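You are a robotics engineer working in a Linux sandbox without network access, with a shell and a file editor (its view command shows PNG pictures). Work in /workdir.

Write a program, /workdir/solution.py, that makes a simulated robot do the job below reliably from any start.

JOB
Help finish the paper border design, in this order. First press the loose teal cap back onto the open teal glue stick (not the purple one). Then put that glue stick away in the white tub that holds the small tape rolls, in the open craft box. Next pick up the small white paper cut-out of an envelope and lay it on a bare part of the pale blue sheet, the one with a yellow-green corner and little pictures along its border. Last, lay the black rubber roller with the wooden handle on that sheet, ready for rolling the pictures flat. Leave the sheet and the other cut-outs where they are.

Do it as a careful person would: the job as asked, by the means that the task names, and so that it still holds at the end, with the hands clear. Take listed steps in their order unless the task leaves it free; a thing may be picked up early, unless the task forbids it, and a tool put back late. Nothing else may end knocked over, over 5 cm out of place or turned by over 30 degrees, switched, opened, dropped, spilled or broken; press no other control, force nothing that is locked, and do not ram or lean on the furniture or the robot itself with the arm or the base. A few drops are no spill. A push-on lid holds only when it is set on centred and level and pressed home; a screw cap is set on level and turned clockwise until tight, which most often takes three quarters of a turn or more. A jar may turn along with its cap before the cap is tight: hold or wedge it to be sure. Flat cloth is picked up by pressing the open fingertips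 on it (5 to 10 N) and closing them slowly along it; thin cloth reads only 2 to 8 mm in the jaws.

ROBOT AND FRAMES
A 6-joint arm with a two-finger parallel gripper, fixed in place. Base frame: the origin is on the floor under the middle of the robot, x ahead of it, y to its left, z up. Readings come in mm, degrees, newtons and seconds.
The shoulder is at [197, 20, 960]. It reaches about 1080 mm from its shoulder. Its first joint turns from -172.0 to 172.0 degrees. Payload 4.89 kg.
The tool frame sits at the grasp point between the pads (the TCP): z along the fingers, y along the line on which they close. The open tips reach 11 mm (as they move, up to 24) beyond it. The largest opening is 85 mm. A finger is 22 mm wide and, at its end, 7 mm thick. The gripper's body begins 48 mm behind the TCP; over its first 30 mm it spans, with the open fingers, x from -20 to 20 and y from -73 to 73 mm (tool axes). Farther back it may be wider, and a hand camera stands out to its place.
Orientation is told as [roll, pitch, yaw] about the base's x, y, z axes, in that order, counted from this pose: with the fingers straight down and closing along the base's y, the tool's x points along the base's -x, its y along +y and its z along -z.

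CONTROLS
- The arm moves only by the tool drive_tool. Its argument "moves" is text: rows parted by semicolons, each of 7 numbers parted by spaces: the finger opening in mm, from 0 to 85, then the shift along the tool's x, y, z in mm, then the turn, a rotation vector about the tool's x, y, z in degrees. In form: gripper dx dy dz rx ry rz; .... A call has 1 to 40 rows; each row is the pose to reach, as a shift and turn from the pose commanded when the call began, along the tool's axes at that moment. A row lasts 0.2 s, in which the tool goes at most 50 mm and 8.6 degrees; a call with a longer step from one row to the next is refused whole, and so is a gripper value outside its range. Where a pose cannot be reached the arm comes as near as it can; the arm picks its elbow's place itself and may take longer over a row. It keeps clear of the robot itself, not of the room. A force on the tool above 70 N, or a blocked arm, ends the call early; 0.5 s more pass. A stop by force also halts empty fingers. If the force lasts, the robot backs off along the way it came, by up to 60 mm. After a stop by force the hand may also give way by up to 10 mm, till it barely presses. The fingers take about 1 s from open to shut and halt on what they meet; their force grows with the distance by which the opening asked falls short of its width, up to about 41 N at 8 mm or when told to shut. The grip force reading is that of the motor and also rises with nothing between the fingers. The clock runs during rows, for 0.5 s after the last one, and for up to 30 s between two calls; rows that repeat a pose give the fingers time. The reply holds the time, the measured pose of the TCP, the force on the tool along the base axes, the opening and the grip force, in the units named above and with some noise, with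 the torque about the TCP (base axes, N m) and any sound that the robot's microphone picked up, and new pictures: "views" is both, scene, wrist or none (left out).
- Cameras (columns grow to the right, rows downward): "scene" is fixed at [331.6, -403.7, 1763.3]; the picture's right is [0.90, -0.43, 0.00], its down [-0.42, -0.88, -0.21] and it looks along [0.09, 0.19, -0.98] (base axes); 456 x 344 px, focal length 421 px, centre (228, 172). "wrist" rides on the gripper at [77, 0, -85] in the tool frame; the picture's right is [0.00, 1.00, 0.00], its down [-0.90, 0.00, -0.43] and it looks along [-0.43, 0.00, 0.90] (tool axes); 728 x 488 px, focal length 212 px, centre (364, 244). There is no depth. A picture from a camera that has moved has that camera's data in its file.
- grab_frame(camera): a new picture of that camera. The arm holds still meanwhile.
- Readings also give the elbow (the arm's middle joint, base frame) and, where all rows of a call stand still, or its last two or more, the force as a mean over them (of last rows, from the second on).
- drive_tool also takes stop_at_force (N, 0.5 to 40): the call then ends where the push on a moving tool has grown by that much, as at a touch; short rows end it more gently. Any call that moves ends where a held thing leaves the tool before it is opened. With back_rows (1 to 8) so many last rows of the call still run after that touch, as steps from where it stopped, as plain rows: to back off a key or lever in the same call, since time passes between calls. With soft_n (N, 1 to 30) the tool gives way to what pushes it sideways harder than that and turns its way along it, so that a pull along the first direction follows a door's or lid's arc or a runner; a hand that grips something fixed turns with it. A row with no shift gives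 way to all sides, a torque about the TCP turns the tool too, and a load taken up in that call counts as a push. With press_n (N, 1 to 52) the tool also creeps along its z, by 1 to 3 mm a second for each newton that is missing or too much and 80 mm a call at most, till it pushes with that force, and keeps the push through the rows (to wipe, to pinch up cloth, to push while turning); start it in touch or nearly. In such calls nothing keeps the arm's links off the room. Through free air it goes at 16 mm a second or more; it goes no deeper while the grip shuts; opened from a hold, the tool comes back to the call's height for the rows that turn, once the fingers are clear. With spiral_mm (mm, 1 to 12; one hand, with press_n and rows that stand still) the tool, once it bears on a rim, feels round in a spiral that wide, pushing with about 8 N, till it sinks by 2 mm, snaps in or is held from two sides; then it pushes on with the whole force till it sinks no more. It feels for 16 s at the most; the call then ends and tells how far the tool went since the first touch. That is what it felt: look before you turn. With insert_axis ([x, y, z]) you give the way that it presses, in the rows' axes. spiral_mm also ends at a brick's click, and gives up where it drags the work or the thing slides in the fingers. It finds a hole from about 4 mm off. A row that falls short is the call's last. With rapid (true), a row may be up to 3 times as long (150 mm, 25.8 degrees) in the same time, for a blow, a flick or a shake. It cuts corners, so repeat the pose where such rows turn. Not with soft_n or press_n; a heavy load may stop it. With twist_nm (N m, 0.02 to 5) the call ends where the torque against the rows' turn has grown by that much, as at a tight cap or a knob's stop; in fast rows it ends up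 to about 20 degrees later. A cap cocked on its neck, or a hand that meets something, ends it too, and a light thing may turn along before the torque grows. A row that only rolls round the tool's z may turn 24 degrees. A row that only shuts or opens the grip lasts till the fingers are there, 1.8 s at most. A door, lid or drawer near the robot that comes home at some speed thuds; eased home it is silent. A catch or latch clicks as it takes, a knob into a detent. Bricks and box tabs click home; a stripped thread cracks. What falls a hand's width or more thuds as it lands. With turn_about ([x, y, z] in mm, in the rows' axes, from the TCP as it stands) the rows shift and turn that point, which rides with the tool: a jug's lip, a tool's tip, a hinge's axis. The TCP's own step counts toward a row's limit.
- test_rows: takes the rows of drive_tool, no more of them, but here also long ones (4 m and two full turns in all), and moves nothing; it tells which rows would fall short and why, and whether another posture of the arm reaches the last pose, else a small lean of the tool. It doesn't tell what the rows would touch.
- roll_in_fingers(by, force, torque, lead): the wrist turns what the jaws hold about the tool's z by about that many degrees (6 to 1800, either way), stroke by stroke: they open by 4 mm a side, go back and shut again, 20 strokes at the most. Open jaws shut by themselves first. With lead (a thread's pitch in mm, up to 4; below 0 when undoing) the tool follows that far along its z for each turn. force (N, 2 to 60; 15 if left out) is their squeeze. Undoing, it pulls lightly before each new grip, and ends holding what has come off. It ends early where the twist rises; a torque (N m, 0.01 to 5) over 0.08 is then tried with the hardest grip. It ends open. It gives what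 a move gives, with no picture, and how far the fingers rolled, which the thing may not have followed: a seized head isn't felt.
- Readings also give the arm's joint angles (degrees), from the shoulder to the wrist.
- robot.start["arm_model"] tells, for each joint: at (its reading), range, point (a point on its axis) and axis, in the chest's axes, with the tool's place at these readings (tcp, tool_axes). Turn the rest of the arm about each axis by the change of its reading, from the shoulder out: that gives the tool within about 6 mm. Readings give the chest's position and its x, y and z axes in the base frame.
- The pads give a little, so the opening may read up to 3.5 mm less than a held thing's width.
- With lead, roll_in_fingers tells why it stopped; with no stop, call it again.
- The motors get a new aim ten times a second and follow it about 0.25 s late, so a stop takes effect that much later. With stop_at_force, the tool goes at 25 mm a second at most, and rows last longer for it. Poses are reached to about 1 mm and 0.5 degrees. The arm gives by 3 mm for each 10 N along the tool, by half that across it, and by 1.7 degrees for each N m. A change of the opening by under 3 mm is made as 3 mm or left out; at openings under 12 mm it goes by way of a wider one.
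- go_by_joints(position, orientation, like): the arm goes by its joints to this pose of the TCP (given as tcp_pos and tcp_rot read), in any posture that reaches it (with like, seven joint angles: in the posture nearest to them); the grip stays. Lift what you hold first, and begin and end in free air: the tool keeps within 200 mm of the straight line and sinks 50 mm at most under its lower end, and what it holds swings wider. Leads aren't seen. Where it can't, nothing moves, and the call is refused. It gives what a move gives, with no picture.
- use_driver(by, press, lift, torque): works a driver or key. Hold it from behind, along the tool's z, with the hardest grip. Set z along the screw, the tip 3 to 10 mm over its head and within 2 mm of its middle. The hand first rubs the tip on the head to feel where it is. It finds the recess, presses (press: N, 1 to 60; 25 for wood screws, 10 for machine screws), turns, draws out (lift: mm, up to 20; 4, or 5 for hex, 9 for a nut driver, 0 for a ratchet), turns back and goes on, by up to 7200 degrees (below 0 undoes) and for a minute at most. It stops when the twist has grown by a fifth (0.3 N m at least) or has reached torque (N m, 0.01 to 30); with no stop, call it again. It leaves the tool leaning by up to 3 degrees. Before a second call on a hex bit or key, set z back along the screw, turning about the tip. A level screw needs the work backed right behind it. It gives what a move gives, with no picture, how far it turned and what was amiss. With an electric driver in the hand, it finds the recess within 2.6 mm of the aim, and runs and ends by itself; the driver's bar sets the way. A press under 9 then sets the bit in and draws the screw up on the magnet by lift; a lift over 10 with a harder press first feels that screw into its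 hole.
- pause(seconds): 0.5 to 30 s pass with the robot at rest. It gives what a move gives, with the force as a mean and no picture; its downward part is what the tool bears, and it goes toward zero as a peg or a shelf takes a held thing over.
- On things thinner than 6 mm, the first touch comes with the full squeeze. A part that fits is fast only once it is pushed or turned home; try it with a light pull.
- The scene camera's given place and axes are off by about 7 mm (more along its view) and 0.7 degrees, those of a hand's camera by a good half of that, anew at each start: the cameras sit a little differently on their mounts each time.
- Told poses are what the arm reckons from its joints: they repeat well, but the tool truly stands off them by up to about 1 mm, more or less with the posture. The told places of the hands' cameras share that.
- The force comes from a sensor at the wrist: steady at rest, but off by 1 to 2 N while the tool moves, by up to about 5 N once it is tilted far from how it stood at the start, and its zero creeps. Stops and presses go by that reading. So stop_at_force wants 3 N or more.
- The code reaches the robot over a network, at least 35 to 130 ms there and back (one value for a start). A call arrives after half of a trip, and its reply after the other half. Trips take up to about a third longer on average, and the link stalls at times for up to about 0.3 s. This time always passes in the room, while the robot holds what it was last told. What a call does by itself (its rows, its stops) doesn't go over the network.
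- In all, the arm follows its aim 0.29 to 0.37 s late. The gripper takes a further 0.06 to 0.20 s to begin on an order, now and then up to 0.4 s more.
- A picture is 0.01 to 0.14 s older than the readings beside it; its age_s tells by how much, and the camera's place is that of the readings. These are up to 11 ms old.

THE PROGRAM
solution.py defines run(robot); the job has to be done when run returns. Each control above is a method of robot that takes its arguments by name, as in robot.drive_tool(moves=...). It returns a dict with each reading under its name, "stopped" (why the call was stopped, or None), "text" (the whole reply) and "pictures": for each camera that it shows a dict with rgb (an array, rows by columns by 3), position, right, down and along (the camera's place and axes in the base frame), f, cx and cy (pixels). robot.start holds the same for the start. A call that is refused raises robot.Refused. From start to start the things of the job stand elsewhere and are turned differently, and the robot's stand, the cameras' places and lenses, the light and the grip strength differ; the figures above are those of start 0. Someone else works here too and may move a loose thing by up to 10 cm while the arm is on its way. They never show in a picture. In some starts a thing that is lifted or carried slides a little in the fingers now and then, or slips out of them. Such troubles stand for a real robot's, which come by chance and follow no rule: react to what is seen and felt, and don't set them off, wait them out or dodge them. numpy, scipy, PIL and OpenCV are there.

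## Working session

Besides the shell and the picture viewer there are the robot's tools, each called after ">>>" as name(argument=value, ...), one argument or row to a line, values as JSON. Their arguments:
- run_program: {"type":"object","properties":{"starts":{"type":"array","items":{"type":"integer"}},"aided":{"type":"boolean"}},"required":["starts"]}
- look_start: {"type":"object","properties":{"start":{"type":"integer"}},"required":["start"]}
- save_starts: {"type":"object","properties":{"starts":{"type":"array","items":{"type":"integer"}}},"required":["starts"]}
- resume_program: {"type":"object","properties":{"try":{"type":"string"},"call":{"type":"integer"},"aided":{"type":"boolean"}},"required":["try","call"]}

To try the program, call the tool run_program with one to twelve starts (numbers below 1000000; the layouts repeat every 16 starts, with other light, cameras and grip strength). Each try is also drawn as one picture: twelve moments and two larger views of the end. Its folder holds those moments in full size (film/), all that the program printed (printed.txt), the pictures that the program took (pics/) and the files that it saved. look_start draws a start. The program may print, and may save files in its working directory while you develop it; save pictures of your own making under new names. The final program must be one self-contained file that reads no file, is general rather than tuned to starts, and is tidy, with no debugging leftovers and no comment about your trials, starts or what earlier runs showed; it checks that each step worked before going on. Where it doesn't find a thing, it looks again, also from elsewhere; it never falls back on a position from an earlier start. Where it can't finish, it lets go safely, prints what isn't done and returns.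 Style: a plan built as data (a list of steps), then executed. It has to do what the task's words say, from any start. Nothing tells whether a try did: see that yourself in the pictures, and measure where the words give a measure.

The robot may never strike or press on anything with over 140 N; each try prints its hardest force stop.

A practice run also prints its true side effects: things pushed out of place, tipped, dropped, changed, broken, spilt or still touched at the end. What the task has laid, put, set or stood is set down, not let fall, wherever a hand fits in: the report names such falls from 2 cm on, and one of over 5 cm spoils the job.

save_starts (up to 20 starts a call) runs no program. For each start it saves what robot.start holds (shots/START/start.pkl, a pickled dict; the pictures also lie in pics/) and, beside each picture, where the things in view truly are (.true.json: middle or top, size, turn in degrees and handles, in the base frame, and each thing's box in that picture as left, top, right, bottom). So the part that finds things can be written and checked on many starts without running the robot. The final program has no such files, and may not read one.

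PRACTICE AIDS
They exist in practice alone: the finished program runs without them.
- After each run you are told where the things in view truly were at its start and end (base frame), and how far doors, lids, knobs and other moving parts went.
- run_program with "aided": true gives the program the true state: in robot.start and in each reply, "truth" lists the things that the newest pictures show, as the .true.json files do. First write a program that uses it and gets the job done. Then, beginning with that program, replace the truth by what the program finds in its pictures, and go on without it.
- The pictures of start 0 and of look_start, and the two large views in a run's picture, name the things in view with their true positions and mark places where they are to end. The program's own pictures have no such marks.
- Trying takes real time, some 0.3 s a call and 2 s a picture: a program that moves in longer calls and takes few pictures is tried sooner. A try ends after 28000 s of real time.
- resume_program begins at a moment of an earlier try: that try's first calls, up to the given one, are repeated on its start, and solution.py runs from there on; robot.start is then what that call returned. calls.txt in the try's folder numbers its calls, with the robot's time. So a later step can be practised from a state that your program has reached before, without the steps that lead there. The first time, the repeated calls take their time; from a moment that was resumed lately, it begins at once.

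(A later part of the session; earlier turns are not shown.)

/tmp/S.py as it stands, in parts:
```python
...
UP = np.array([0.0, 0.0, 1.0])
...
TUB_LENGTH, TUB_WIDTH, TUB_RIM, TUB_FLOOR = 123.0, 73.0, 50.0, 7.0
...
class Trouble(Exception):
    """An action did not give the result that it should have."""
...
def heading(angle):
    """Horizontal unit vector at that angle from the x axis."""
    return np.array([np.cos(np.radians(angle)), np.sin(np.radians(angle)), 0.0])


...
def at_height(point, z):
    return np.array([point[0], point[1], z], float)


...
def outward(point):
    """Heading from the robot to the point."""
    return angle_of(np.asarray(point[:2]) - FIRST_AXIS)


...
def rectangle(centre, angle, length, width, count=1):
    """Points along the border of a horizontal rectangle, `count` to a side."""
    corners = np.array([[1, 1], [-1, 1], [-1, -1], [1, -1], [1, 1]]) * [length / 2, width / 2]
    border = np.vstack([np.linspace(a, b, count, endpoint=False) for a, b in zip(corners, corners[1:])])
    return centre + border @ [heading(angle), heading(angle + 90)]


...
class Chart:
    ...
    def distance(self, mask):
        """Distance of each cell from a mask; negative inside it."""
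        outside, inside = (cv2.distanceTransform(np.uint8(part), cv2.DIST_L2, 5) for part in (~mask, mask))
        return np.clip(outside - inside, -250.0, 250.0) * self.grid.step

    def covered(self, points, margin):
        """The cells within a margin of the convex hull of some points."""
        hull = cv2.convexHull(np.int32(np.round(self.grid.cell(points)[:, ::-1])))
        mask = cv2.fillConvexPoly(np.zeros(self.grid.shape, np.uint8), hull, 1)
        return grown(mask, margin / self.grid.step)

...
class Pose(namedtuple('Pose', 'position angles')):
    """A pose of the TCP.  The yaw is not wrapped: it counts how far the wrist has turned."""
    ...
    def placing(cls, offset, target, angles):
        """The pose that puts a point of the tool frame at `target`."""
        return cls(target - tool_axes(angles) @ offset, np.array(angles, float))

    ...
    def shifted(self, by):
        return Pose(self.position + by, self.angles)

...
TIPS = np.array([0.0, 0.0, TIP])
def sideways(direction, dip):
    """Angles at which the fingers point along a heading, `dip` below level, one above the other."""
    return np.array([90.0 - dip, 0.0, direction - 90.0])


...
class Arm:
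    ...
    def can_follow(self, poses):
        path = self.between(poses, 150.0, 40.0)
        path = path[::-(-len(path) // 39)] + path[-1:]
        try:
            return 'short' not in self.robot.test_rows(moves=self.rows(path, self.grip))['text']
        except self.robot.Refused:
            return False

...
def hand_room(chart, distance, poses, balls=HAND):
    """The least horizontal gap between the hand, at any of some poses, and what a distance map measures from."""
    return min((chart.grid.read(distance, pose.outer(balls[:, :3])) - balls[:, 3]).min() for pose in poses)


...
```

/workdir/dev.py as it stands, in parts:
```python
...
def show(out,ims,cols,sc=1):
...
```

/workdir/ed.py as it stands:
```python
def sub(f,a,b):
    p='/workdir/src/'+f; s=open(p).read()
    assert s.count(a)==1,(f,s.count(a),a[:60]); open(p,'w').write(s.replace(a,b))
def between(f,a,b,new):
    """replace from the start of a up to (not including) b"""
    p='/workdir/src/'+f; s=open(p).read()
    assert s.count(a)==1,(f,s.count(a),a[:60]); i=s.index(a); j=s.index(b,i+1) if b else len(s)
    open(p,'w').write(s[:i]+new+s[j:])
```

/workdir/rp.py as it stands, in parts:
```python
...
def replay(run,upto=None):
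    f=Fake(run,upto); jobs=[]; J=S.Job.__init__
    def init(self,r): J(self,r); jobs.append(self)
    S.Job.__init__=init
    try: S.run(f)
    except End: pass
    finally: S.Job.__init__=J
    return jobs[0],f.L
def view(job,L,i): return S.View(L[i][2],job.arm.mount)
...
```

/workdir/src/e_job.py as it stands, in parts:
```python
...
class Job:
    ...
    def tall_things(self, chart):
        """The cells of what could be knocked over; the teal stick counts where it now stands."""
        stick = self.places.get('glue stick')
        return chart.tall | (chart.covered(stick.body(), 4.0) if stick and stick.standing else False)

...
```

```bash
cd /workdir && cat > e1.py <<'E'
from ed import *
between('e_job.py',"        arm, chart, spot = self.arm, self.chart, self.sheet.spot\n","        else:\n            raise Trouble('the arm cannot bring the envelope",'''        arm, chart, spot = self.arm, self.chart, self.sheet.spot
        box = chart.covered(rectangle(*self.places['tub'], TUB_LENGTH, TUB_WIDTH), 70.0)
        standing = chart.distance(self.tall_things(chart) | box)

        def release(direction):
            return Pose.placing(TIPS, spot - 16.0 * heading(direction) + 13.5 * UP, sideways(direction, 38.0))

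        def merit(direction):
            poses = [release(direction), release(direction).shifted(-40.0 * heading(direction))]
            return min(hand_room(chart, standing, poses), 150.0) - 0.3 * abs(direction - outward(spot))

        for direction in sorted(outward(spot) + np.arange(-80.0, 81.0, 10.0), key=merit, reverse=True):
            pose = release(direction)
            way = [Pose(at_height(end.position, self.z + 185.0), end.angles * [0, 0, 1]) for end in (arm.pose, pose)]
            way += [pose.shifted(90.0 * UP), pose.shifted(18.0 * UP)]
            if arm.can_follow(way + [pose, pose.shifted(-40.0 * heading(direction))]):
                break
''')
E
python3 e1.py; cat > t_r4.py <<'E'
from rp import *
import sys
ims=[]
for run,calls in (('029_start112',(85,86,95,108)),('029_start111',(164,165))):
  job,L=replay(run,17)
  for i in calls:
    v=view(job,L,i); ims.append(v.rgb[:330,120:620])
show('v/a.png',ims,3,.9)
E
python3 t_r4.py | grep -v Done; python3 lg.py 029_start113 76 152 | cut -c1-140 | sed 's/stopped in row//' | grep -v "look<survey"
```

```text
90 279s [906.3, 39.1, 993.5] [0, 0, 1] F [0, 0, 0] o 84.7 g 0     clear_hand<<genexpr><back_off
105 325s [906.0, 40.2, 1013.8] [0, 0, 2] F [-1, 0, 0] o 84.7 g 0     clear_hand<<genexpr><back_off
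120 375s [444.7, -567.1, 941.7] [0, 0, -56] F [0, 0, 0] o 84.7 g 0 P    look<close_look<locate<find_roller<take_
121 379s [436.9, -602.2, 879.1] [0, 0, -69] F [0, 0, 0] o 84.7 g 0 P    look<close_look<locate<find_roller<take_
122 382s [418.3, -608.6, 879.0] [0, 0, -70] F [0, 0, 0] o 84.7 g 0 P    look<close_look<locate<find_roller<take_
123 387s [407.5, -579.7, 821.3] [0, 0, -69] F [0, 0, 1] o 38.3 g 0 P    take_roller
124 389s [407.8, -580.2, 795.0] [0, 0, -69] F [0, 0, 1] o 38.3 g 0   8: the force on the tool changed by {'stop_at_force': 4.0
125 392s [408.8, -578.3, 984.0] [0, 0, -69] F [0, 0, 0] o 38.3 g 0     clear_hand<<genexpr><back_off
126 394s [433.7, -602.6, 944.2] [0, 0, -58] F [0, 0, 1] o 85.3 g 0 P    look<close_look<locate<find_roller<take_
127 398s [435.7, -601.8, 879.7] [0, 0, -69] F [0, 0, 1] o 85.3 g 0 P    look<close_look<locate<find_roller<take_
128 402s [412.8, -610.3, 879.0] [0, 0, -72] F [0, 0, 0] o 85.3 g 0 P    look<close_look<locate<find_roller<take_
129 407s [422.4, -574.6, 878.9] [0, 0, -71] F [0, -1, 0] o 85.3 g 0 P    look<close_look<locate<find_roller<take_
130 410s [422.2, -607.6, 879.1] [0, 0, -69] F [0, 0, 0] o 85.3 g 0 P    look<close_look<locate<find_roller<take_
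131 415s [407.6, -580.3, 821.3] [0, 0, -69] F [0, 0, 0] o 38.3 g 0 P    take_roller
132 417s [407.9, -579.8, 795.1] [0, 0, -69] F [0, 0, 1] o 38.3 g 0   8: the force on the tool changed by {'stop_at_force': 4.0
133 420s [407.9, -579.4, 983.8] [0, 0, -69] F [0, 0, -1] o 38.3 g 0     clear_hand<<genexpr><back_off
134 422s [433.0, -601.9, 944.5] [0, 0, -58] F [-1, 0, 0] o 84.7 g 0 P    look<close_look<locate<find_roller<take_
135 427s [441.1, -565.1, 943.7] [0, 0, -56] F [0, -1, 0] o 84.7 g 0 P    look<close_look<locate<find_roller<take_
136 431s [435.9, -602.7, 879.3] [0, 0, -69] F [0, 0, 0] o 84.7 g 0 P    look<close_look<locate<find_roller<take_
137 435s [414.2, -610.2, 879.6] [0, 0, -71] F [0, 0, 0] o 84.7 g 0 P    look<close_look<locate<find_roller<take_
138 438s [435.0, -602.4, 878.6] [0, 0, -70] F [0, -1, 0] o 84.7 g 0 P    look<close_look<locate<find_roller<take_
139 442s [413.2, -610.0, 879.7] [0, 0, -71] F [0, 0, 0] o 84.7 g 0 P    look<close_look<locate<find_roller<take_
140 447s [422.5, -575.0, 879.3] [0, 0, -71] F [0, -1, 0] o 84.7 g 0 P    look<close_look<locate<find_roller<take_
141 451s [426.2, -574.1, 821.0] [0, 0, -69] F [0, 0, 1] o 38.3 g 0 P    take_roller
142 454s [426.0, -573.9, 776.6] [0, 0, -69] F [0, 0, 1] o 38.3 g 0   {'stop_at_force': 4.0}  feel<take_roller
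143 456s [426.0, -573.8, 776.7] [0, 0, -69] F [0, -1, 2] o 20.9 g 29     jaws<take_roller<_run_code
144 467s [827.0, 36.8, 807.4] [0, 0, -35] F [0, -1, -1] o 20.9 g 29     carry<lay_roller
145 472s [499.9, 78.0, 805.5] [0, 0, 79] F [0, 0, -1] o 20.9 g 28     carry<lay_roller
146 473s [473.8, 83.5, 806.5] [0, -1, 100] F [0, -1, -1] o 20.9 g 28     carry<lay_roller
147 476s [473.9, 83.6, 778.4] [0, 1, 100] F [-1, -1, 5] o 20.9 g 29   {'stop_at_force': 16.0}  feel<lay_roller
148 478s [473.7, 83.6, 778.2] [0, 1, 100] F [0, -1, 0] o 38.0 g 0     jaws<let_go<lay_roller
149 480s [474.0, 83.6, 821.7] [0, 0, 100] F [0, 0, 0] o 38.0 g 0     let_go<lay_roller
150 482s [463.6, 140.4, 964.1] [0, 0, 100] F [0, -1, 0] o 85.3 g 0 P    look<check_roller
151 484s [464.4, 140.3, 983.7] [0, 0, 100] F [0, 0, 0] o 85.3 g 0     clear_hand<<genexpr><back_off
```

View /workdir/v/a.png

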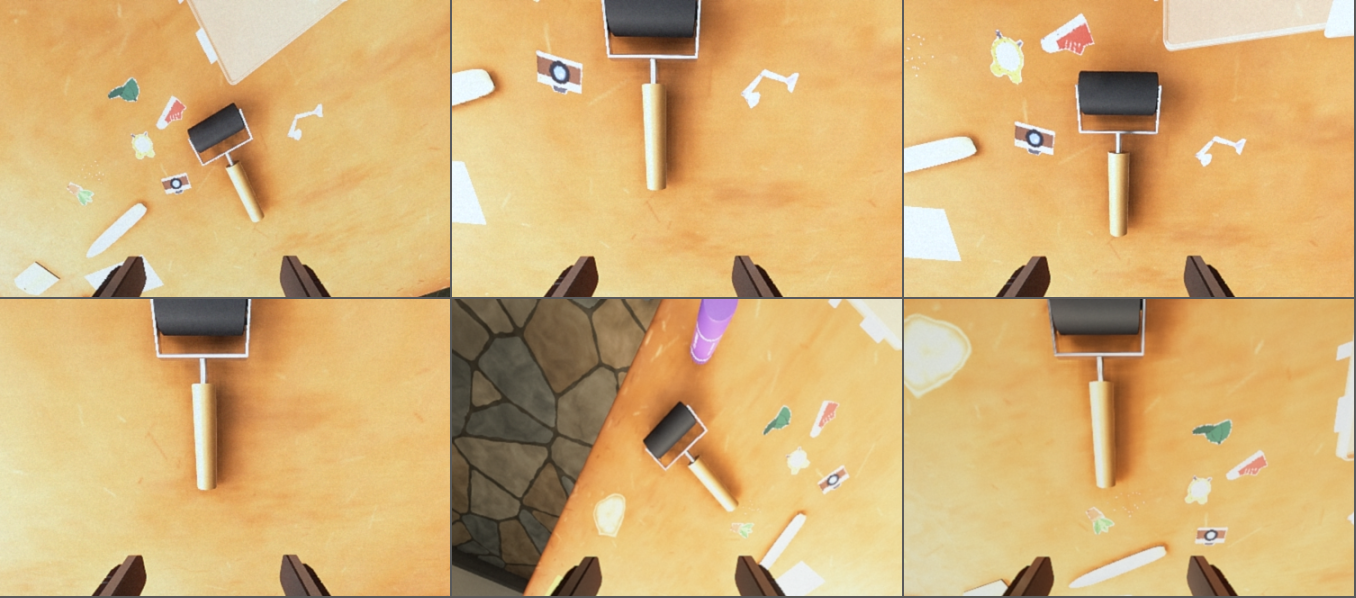

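```bash
cd /workdir; ls; wc -l src/*; cat src/a_base.py
```

```text
build.py
dev.py
dev_dir.py
dev_drop.py
dev_flip.py
dev_once.py
dev_resume.py
dev_stress.py
dump.py
e1.py
ed.py
exp1.py
exp10.py
exp11.py
exp2.py
exp3.py
exp4.py
exp5.py
exp6.py
exp7.py
exp8.py
exp9.py
lg.py
lib0.py
m.py
mont.py
pics
rp.py
runs
shots
sl.py
solution.py
src
src_016
src_017
src_024
src_028
start0
t1.py
t_asl.py
t_cache.py
t_cal.py
t_cal2.py
t_dbg.py
t_inv.py
t_inv2.py
t_inv3.py
t_inv4.py
t_map.py
t_ortho.py
t_plan.py
t_pur.py
t_r2.py
t_r3.py
t_r4.py
t_rol.py
t_route.py
t_see.py
t_see2.py
t_tall.py
t_tip.py
t_tow.py
t_tub.py
t_yaw.py
v
vis.py
   399 src/a_base.py
   496 src/b_see.py
   176 src/c_arm.py
   182 src/d_plan.py
   784 src/e_job.py
    17 src/z_dev.py
  2054 total
"""Cap the teal glue stick, put it in the tape tub, lay the envelope and the roller on the sheet.

Lengths are in mm and angles in degrees, in the robot's base frame.  All places come from the
wrist camera; the constants describe only the robot and the sizes of the things.
"""
import itertools
from collections import namedtuple
from functools import cached_property

import cv2
import numpy as np
from scipy import ndimage
from scipy.optimize import least_squares, minimize
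from scipy.sparse import coo_matrix
from scipy.sparse.csgraph import dijkstra
from scipy.spatial.transform import Rotation

# The robot.
FIRST_AXIS = np.array([60.0, 0.0])
WRIST_OFFSET, WRIST_LINK, HAND_LENGTH = 133.3, 99.7, 242.0
STRETCH = 803.0           # longest usable distance from the shoulder to the first wrist joint
WRIST_RANGE = 165.0
CAMERA = np.array([77.0, 0.0, -85.0])
CAMERA_AXES = Rotation.from_euler('zy', [90.0, -25.5], degrees=True).as_matrix()    # right, down, along
TIP = 24.0                # reach of the fingertips beyond the TCP with the jaws nearly shut
WIDE = 85.0
# Balls (x, y, z, radius) in the tool frame that cover the half-open fingers, and the hand with its camera.
FINGERS = np.array([[0, 29, 10, 14], [0, -29, 10, 14], [0, 47, -20, 14], [0, -47, -20, 14]], float)
HAND = np.array([[0, 50, -60, 25], [0, -50, -60, 25], [0, 0, -100, 42], [*CAMERA, 36]], float)
UP = np.array([0.0, 0.0, 1.0])

# The things.
ROD_RADIUS = 12.7         # of the glue stick and of its cap
CAP_HEIGHT, STICK_HEIGHT, CAPPED_HEIGHT = 28.0, 80.0, 96.0
TUB_LENGTH, TUB_WIDTH, TUB_RIM, TUB_FLOOR = 123.0, 73.0, 50.0, 7.0
ROLL_RADIUS, ROLL_TOP = 21.0, 22.0
ENVELOPE_LENGTH, ENVELOPE_WIDTH = 52.0, 34.0
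DRUM_RADIUS, DRUM_LENGTH, FRAME_WIDTH = 16.0, 65.0, 70.0
CROSSBAR, HANDLE_START, HANDLE_END = 29.0, 47.0, 143.0    # distances from the drum's axle
HANDLE_RADIUS = 10.5


class Trouble(Exception):
    """An action did not give the result that it should have."""


class Snag(Trouble):
    """The fingers found no room beside a thing."""


# ---------------------------------------------------------------- geometry

def heading(angle):
    """Horizontal unit vector at that angle from the x axis."""
    return np.array([np.cos(np.radians(angle)), np.sin(np.radians(angle)), 0.0])


def angle_of(vector):
    return float(np.degrees(np.arctan2(vector[1], vector[0])))


def wrap(angle, period=360.0):
    return (angle + period / 2) % period - period / 2


def at_height(point, z):
    return np.array([point[0], point[1], z], float)


def apart(a, b):
    """Horizontal distance between two points."""
    return float(np.hypot(a[0] - b[0], a[1] - b[1]))


def tool_axes(angles):
    """The tool's axes, as columns, for [roll, pitch, yaw]."""
    return Rotation.from_euler('xyz', angles, degrees=True).as_matrix() * [-1.0, 1.0, -1.0]


def radius_of(points):
    """Horizontal distance from the arm's first axis."""
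    return np.linalg.norm(np.asarray(points)[..., :2] - FIRST_AXIS, axis=-1)


def swing(points):
    """Angle of the first joint when the upright tool stands at a point."""
    x, y = np.moveaxis(np.asarray(points)[..., :2] - FIRST_AXIS, -1, 0)
    return np.degrees(np.arctan2(y, x) - np.arcsin(WRIST_OFFSET / np.maximum(radius_of(points), 200.0)))


def outward(point):
    """Heading from the robot to the point."""
    return angle_of(np.asarray(point[:2]) - FIRST_AXIS)


def circle(centre, radius, axis=UP, count=32):
    """Points of a circle about an axis."""
    first = np.cross(axis, UP if abs(axis[2]) < 0.9 else [1.0, 0.0, 0.0])
    first /= np.linalg.norm(first)
    turn = np.linspace(0, 2 * np.pi, count, endpoint=False)[:, None]
    return centre + radius * (np.cos(turn) * first + np.sin(turn) * np.cross(axis, first))


def cylinder(start, axis, length, radius):
    """Points of both rims of a cylinder."""
    rim = circle(start, radius, axis)
    return np.vstack([rim, rim + length * axis])


def disc(radius):
    size = 2 * int(round(radius)) + 1
    return cv2.getStructuringElement(cv2.MORPH_ELLIPSE, (size, size))


def opened(mask, radius):
    """A mask without the parts into which a disc of that many cells does not fit."""
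    return cv2.morphologyEx(np.uint8(mask), cv2.MORPH_OPEN, disc(radius)) > 0


def grown(mask, radius):
    return cv2.dilate(np.uint8(mask), disc(radius)) > 0


def blur(image, sigma):
    return cv2.GaussianBlur(image.astype(np.float32), (0, 0), sigma)


def ramp(value, low, high):
    return np.clip((value - low) / (high - low), 0.0, 1.0).astype(np.float32)


def peaks(score, spacing, least, count):
    """Cells of the highest local maxima, best first."""
    score = score.astype(np.float32)
    found = []
    while len(found) < count and score.max() > least:
        row, col = np.unravel_index(score.argmax(), score.shape)
        found.append((row, col))
        cv2.circle(score, (int(col), int(row)), int(spacing), float(least), -1)
    return found


class Grid:
    """A horizontal raster; rows run along x and columns along y."""

    def __init__(self, low, high, step):
        self.low, self.step = np.array(low[:2], float), float(step)
        self.shape = tuple(np.ceil((np.array(high[:2]) - self.low) / step).astype(int) + 1)

    @classmethod
    def around(cls, point, half, step):
        return cls(np.array(point[:2]) - half, np.array(point[:2]) + half, step)

    @classmethod
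    def under(cls, views, step):
        nadirs = np.array([view.position for view in views])
        return cls(nadirs.min(0) - 300, nadirs.max(0) + 300, step)

    def points(self, z):
        cells = np.moveaxis(np.indices(self.shape), 0, -1)
        return np.dstack([self.place(cells), np.full(self.shape, z)])

    def place(self, cell):
        return self.low + self.step * np.asarray(cell, float)

    def cell(self, point):
        return (np.asarray(point, float)[..., :2] - self.low) / self.step

    def read(self, layer, points):
        """Values of a layer at points; outside the raster, those of its border."""
        cells = np.moveaxis(np.atleast_2d(self.cell(points)), -1, 0)
        return ndimage.map_coordinates(layer.astype(np.float32), cells, order=1, mode='nearest')


# ---------------------------------------------------------------- pictures

class View:
    """A wrist picture.  `mount` is the shared correction (shift, turn) of the camera's pose on the hand."""

    def __init__(self, reply, mount):
        picture = reply['pictures']['wrist']
        self.rgb = np.asarray(picture['rgb'], np.uint8)
        self.focal = float(picture['f'])
        self.centre = np.array([picture['cx'], picture['cy']], float) - 0.5
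        self.tcp, self.tool = np.array(reply['tcp_pos'], float), tool_axes(reply['tcp_rot'])
        self.mount = mount

    @property
    def position(self):
        return self.tcp + self.tool @ (CAMERA + self.mount[:3])

    @property
    def axes(self):
        return self.tool @ CAMERA_AXES @ Rotation.from_rotvec(self.mount[3:], degrees=True).as_matrix()

    def project(self, points):
        local = (np.asarray(points, float) - self.position) @ self.axes
        return self.centre + self.focal * local[..., :2] / np.maximum(local[..., 2:], 1e-3)

    def locate(self, pixels, z):
        """The points at height z that those pixels show."""
        flat = (np.asarray(pixels, float) - self.centre) / self.focal
        rays = np.concatenate([flat, np.ones(flat.shape[:-1] + (1,))], -1) @ self.axes.T
        return self.position + rays * (z - self.position[2]) / np.minimum(rays[..., 2:], -1e-3)

    @cached_property
    def finger_row(self):
        """The first row of the picture that the fingers can reach."""
        return self.project(self.tcp + self.tool @ [16.0, 0.0, TIP])[1]

    def shows(self, points, slant=60.0):
        """Whether points are in the picture, clear of the fingers and not seen too slantwise."""
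        pixels, ray = self.project(points), np.asarray(points, float) - self.position
        steep = np.hypot(ray[..., 0], ray[..., 1]) < -ray[..., 2] * np.tan(np.radians(slant))
        return (steep & (pixels[..., 0] > 1) & (pixels[..., 0] < self.rgb.shape[1] - 2)
                & (pixels[..., 1] > 1) & (pixels[..., 1] < self.finger_row))

    def sample(self, layer, points):
        """Values of a layer of this picture at an array (rows, columns, 3) of points."""
        return pick(layer, self.project(points))

    @cached_property
    def channels(self):
        return np.moveaxis(blur(self.rgb, 0.6) + 4.0, -1, 0).copy()

    @cached_property
    def unred(self):
        """High on black and teal, low on wood and white."""
        return 1.0 - self.channels[0] / 255.0

    @cached_property
    def blue(self):
        """High on white, low on wood and on the floor."""
        return self.channels[2] / 255.0

    @cached_property
    def light(self):
        return np.log(self.channels[1])

    @cached_property
    def warmth(self):
        """Red minus blue: near 1 for the table top, much less for the floor."""
        excess = self.channels[0] - self.channels[2]
        return excess / max(float(np.percentile(excess[:int(self.finger_row)], 92)), 100.0)

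    @cached_property
    def pallor(self):
        """Blue over green: about 0.5 for wood, about 1 for white and grey, more for blue and purple."""
        _, green, blue = self.channels
        return blue / green

    @cached_property
    def coolness(self):
        """Green against red: negative for wood, zero for white and black, positive for teal."""
        red, green, _ = self.channels
        return (green - red) / (green + red)

    @cached_property
    def tint(self):
        """Sets the whole glue stick, white neck included, off against wood and against purple."""
        return np.minimum(self.coolness, 0.08)

    @cached_property
    def teal(self):
        vivid = np.maximum(ramp(self.coolness, 0.1, 0.2), ramp(self.coolness, 0.0, 0.12) * ramp(self.unred, 0.45, 0.6))
        return vivid * ramp(self.pallor, 0.5, 0.65) * ramp(self.pallor, 1.12, 1.04)

    @cached_property
    def aqua(self):
        """The cap's own hue, as against leaf green and against blue."""
        red, green, blue = self.channels
        hue = (blue - red) / np.maximum(green - red, 1.0)
        return ramp(self.coolness, 0.08, 0.16) * ramp(hue, 0.66, 0.78) * ramp(hue, 1.3, 1.15)

    @cached_property
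    def white(self):
        return ramp(self.pallor, 0.65, 0.8) * ramp(self.coolness, 0.1, 0.05) * (1.0 - self.dark)

    @cached_property
    def navy(self):
        return ramp(self.pallor, 1.1, 1.3) * ramp(self.coolness, -0.03, 0.05)

    @cached_property
    def purple(self):
        return ramp(self.pallor, 1.1, 1.3) * ramp(self.coolness, 0.03, -0.03)

    @cached_property
    def lime(self):
        return ramp(self.pallor, 0.8, 0.7) * ramp(self.coolness, -0.07, -0.03) * ramp(self.unred, 0.6, 0.45)

    @cached_property
    def dark(self):
        red = self.channels[0]
        return ramp(red / np.percentile(red[:int(self.finger_row)], 75), 0.7, 0.5)

    @cached_property
    def black(self):
        return self.dark * ramp(np.abs(self.coolness + 0.06), 0.26, 0.18) * ramp(self.pallor, 1.35, 1.2)

    @cached_property
    def deep(self):
        """Dark or strongly coloured: neither wood nor paper."""
        return np.maximum.reduce([self.dark, self.teal, ramp(self.pallor, 1.1, 1.25)])


def pick(layer, pixels):
    pixels = np.asarray(pixels, np.float32)
    return cv2.remap(layer, pixels[..., 0], pixels[..., 1], cv2.INTER_LINEAR, borderMode=cv2.BORDER_REPLICATE)


def overlay(views, layer, points, slant=60.0):
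    """One layer of each view at those points, stacked; NaN where a view does not show them."""
    return np.array([np.where(view.shows(points, slant), view.sample(getattr(view, layer), points), np.nan)
                     for view in views], np.float32)


def ranked(stack, share, missing):
    """For each cell, the value at that share (0 lowest, 1 highest) among the views that show it."""
    count = np.isfinite(stack).sum(0)
    index = np.round(share * np.maximum(count - 1, 0)).astype(int)
    value = np.take_along_axis(np.sort(stack, 0), index[None], 0)[0]
    return np.where(count > 0, value, missing).astype(np.float32)


# ---------------------------------------------------------------- camera calibration

def texture(view, points, sigma):
    """Contrast-normalised detail of a view on a plane, and where it is valid."""
    plan = view.sample(view.blue, points)
    detail = blur(plan, sigma / 5) - blur(plan, sigma)
    return detail / (np.sqrt(blur(detail ** 2, 2 * sigma)) + 0.024), view.shows(points, 55.0)


def find_table_height(views):
    """The height of the plane on which the pictures agree best."""
    nadirs = np.array([view.position for view in views])
    grid = Grid(nadirs.min(0) - 150, nadirs.max(0) + 250, 5.0)

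    def agreement(z):
        plans = [texture(view, grid.points(z), 4.0) for view in views]
        pairs = [(a[seen_a & seen_b], b[seen_a & seen_b])
                 for (a, seen_a), (b, seen_b) in itertools.combinations(plans, 2)]
        a, b = (np.concatenate(side) for side in zip(*pairs))
        return a @ b / np.sqrt((a @ a) * (b @ b) + 1e3)

    lowest = min(view.tcp[2] for view in views)
    rough = max(np.arange(lowest - 480, lowest - 150, 8.0), key=agreement)
    return max(rough + np.arange(-6.0, 7.0, 2.0), key=agreement)


def match_patches(views, z, step=1.25, half=18, search=8):
    """Pixels (i, j, in view i, in view j) that show the same marks on the plane at height z."""
    nadirs = np.array([view.position for view in views])
    grid = Grid(nadirs.min(0) - 200, nadirs.max(0) + 250, step)
    points, plans = grid.points(z), []
    for view in views:
        detail, seen = texture(view, points, 6.0)
        room = cv2.erode(seen.astype(np.uint8), np.ones((2 * (half + search) + 1,) * 2), borderValue=0)
        plans.append((detail, room, cv2.cornerMinEigenVal(detail, 11)))
    matches = []
    for i, j in itertools.combinations(range(len(views)), 2):
        (first, room_i, corners_i), (second, room_j, corners_j) = plans[i], plans[j]
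        pairs = []
        for row, col in peaks(np.minimum(corners_i, corners_j) * (room_i & room_j), half, 0.002, 25):
            patch, area = (image[row - r:row + r + 1, col - r:col + r + 1]
                           for image, r in ((first, half), (second, half + search)))
            score = cv2.matchTemplate(area, patch, cv2.TM_CCOEFF_NORMED)
            r, c = np.unravel_index(score.argmax(), score.shape)
            if score[r, c] > 0.8 and 0 < min(r, c) and max(r, c) < 2 * search:
                shift = [r + vertex(*score[r - 1:r + 2, c]) - search, c + vertex(*score[r, c - 1:c + 2]) - search]
                pairs.append([at_height(grid.place(np.add((row, col), d)), z) for d in (0.0, shift)])
        if pairs:
            pairs = np.array(pairs)
            matches.append((i, j, views[i].project(pairs[:, 0]), views[j].project(pairs[:, 1])))
    return matches


def vertex(before, middle, after):
    """Offset of the top of the parabola through three values."""
    return 0.5 * (before - after) / np.minimum(before - 2 * middle + after, -1e-9)


def calibrate(views, mount, z, z_known):
    """Fit the mount, in place, so that marks on the table coincide in all views; give the table's height."""
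    spread = np.array([4.0, 4.0, 4.0, 0.6, 0.6, 0.6, 0.02 if z_known else 50.0])
    prior = np.append(np.zeros(6), z)
    for scale in (1.5, 0.4):
        matches = match_patches(views, z)

        def errors(values):
            mount[:] = values[:6]
            gaps = [(views[i].locate(a, values[6]) - views[j].locate(b, values[6]))[:, :2].ravel()
                    for i, j, a, b in matches]
            gaps = np.concatenate(gaps + [np.zeros(1)]) / scale
            return np.concatenate([np.sign(gaps) * np.sqrt(np.log1p(gaps ** 2)), (values - prior) / spread])

        best = least_squares(errors, np.append(mount, z), x_scale=[1, 1, 1, 0.2, 0.2, 0.2, 1]).x
        mount[:], z = best[:6], best[6]
    return z
```

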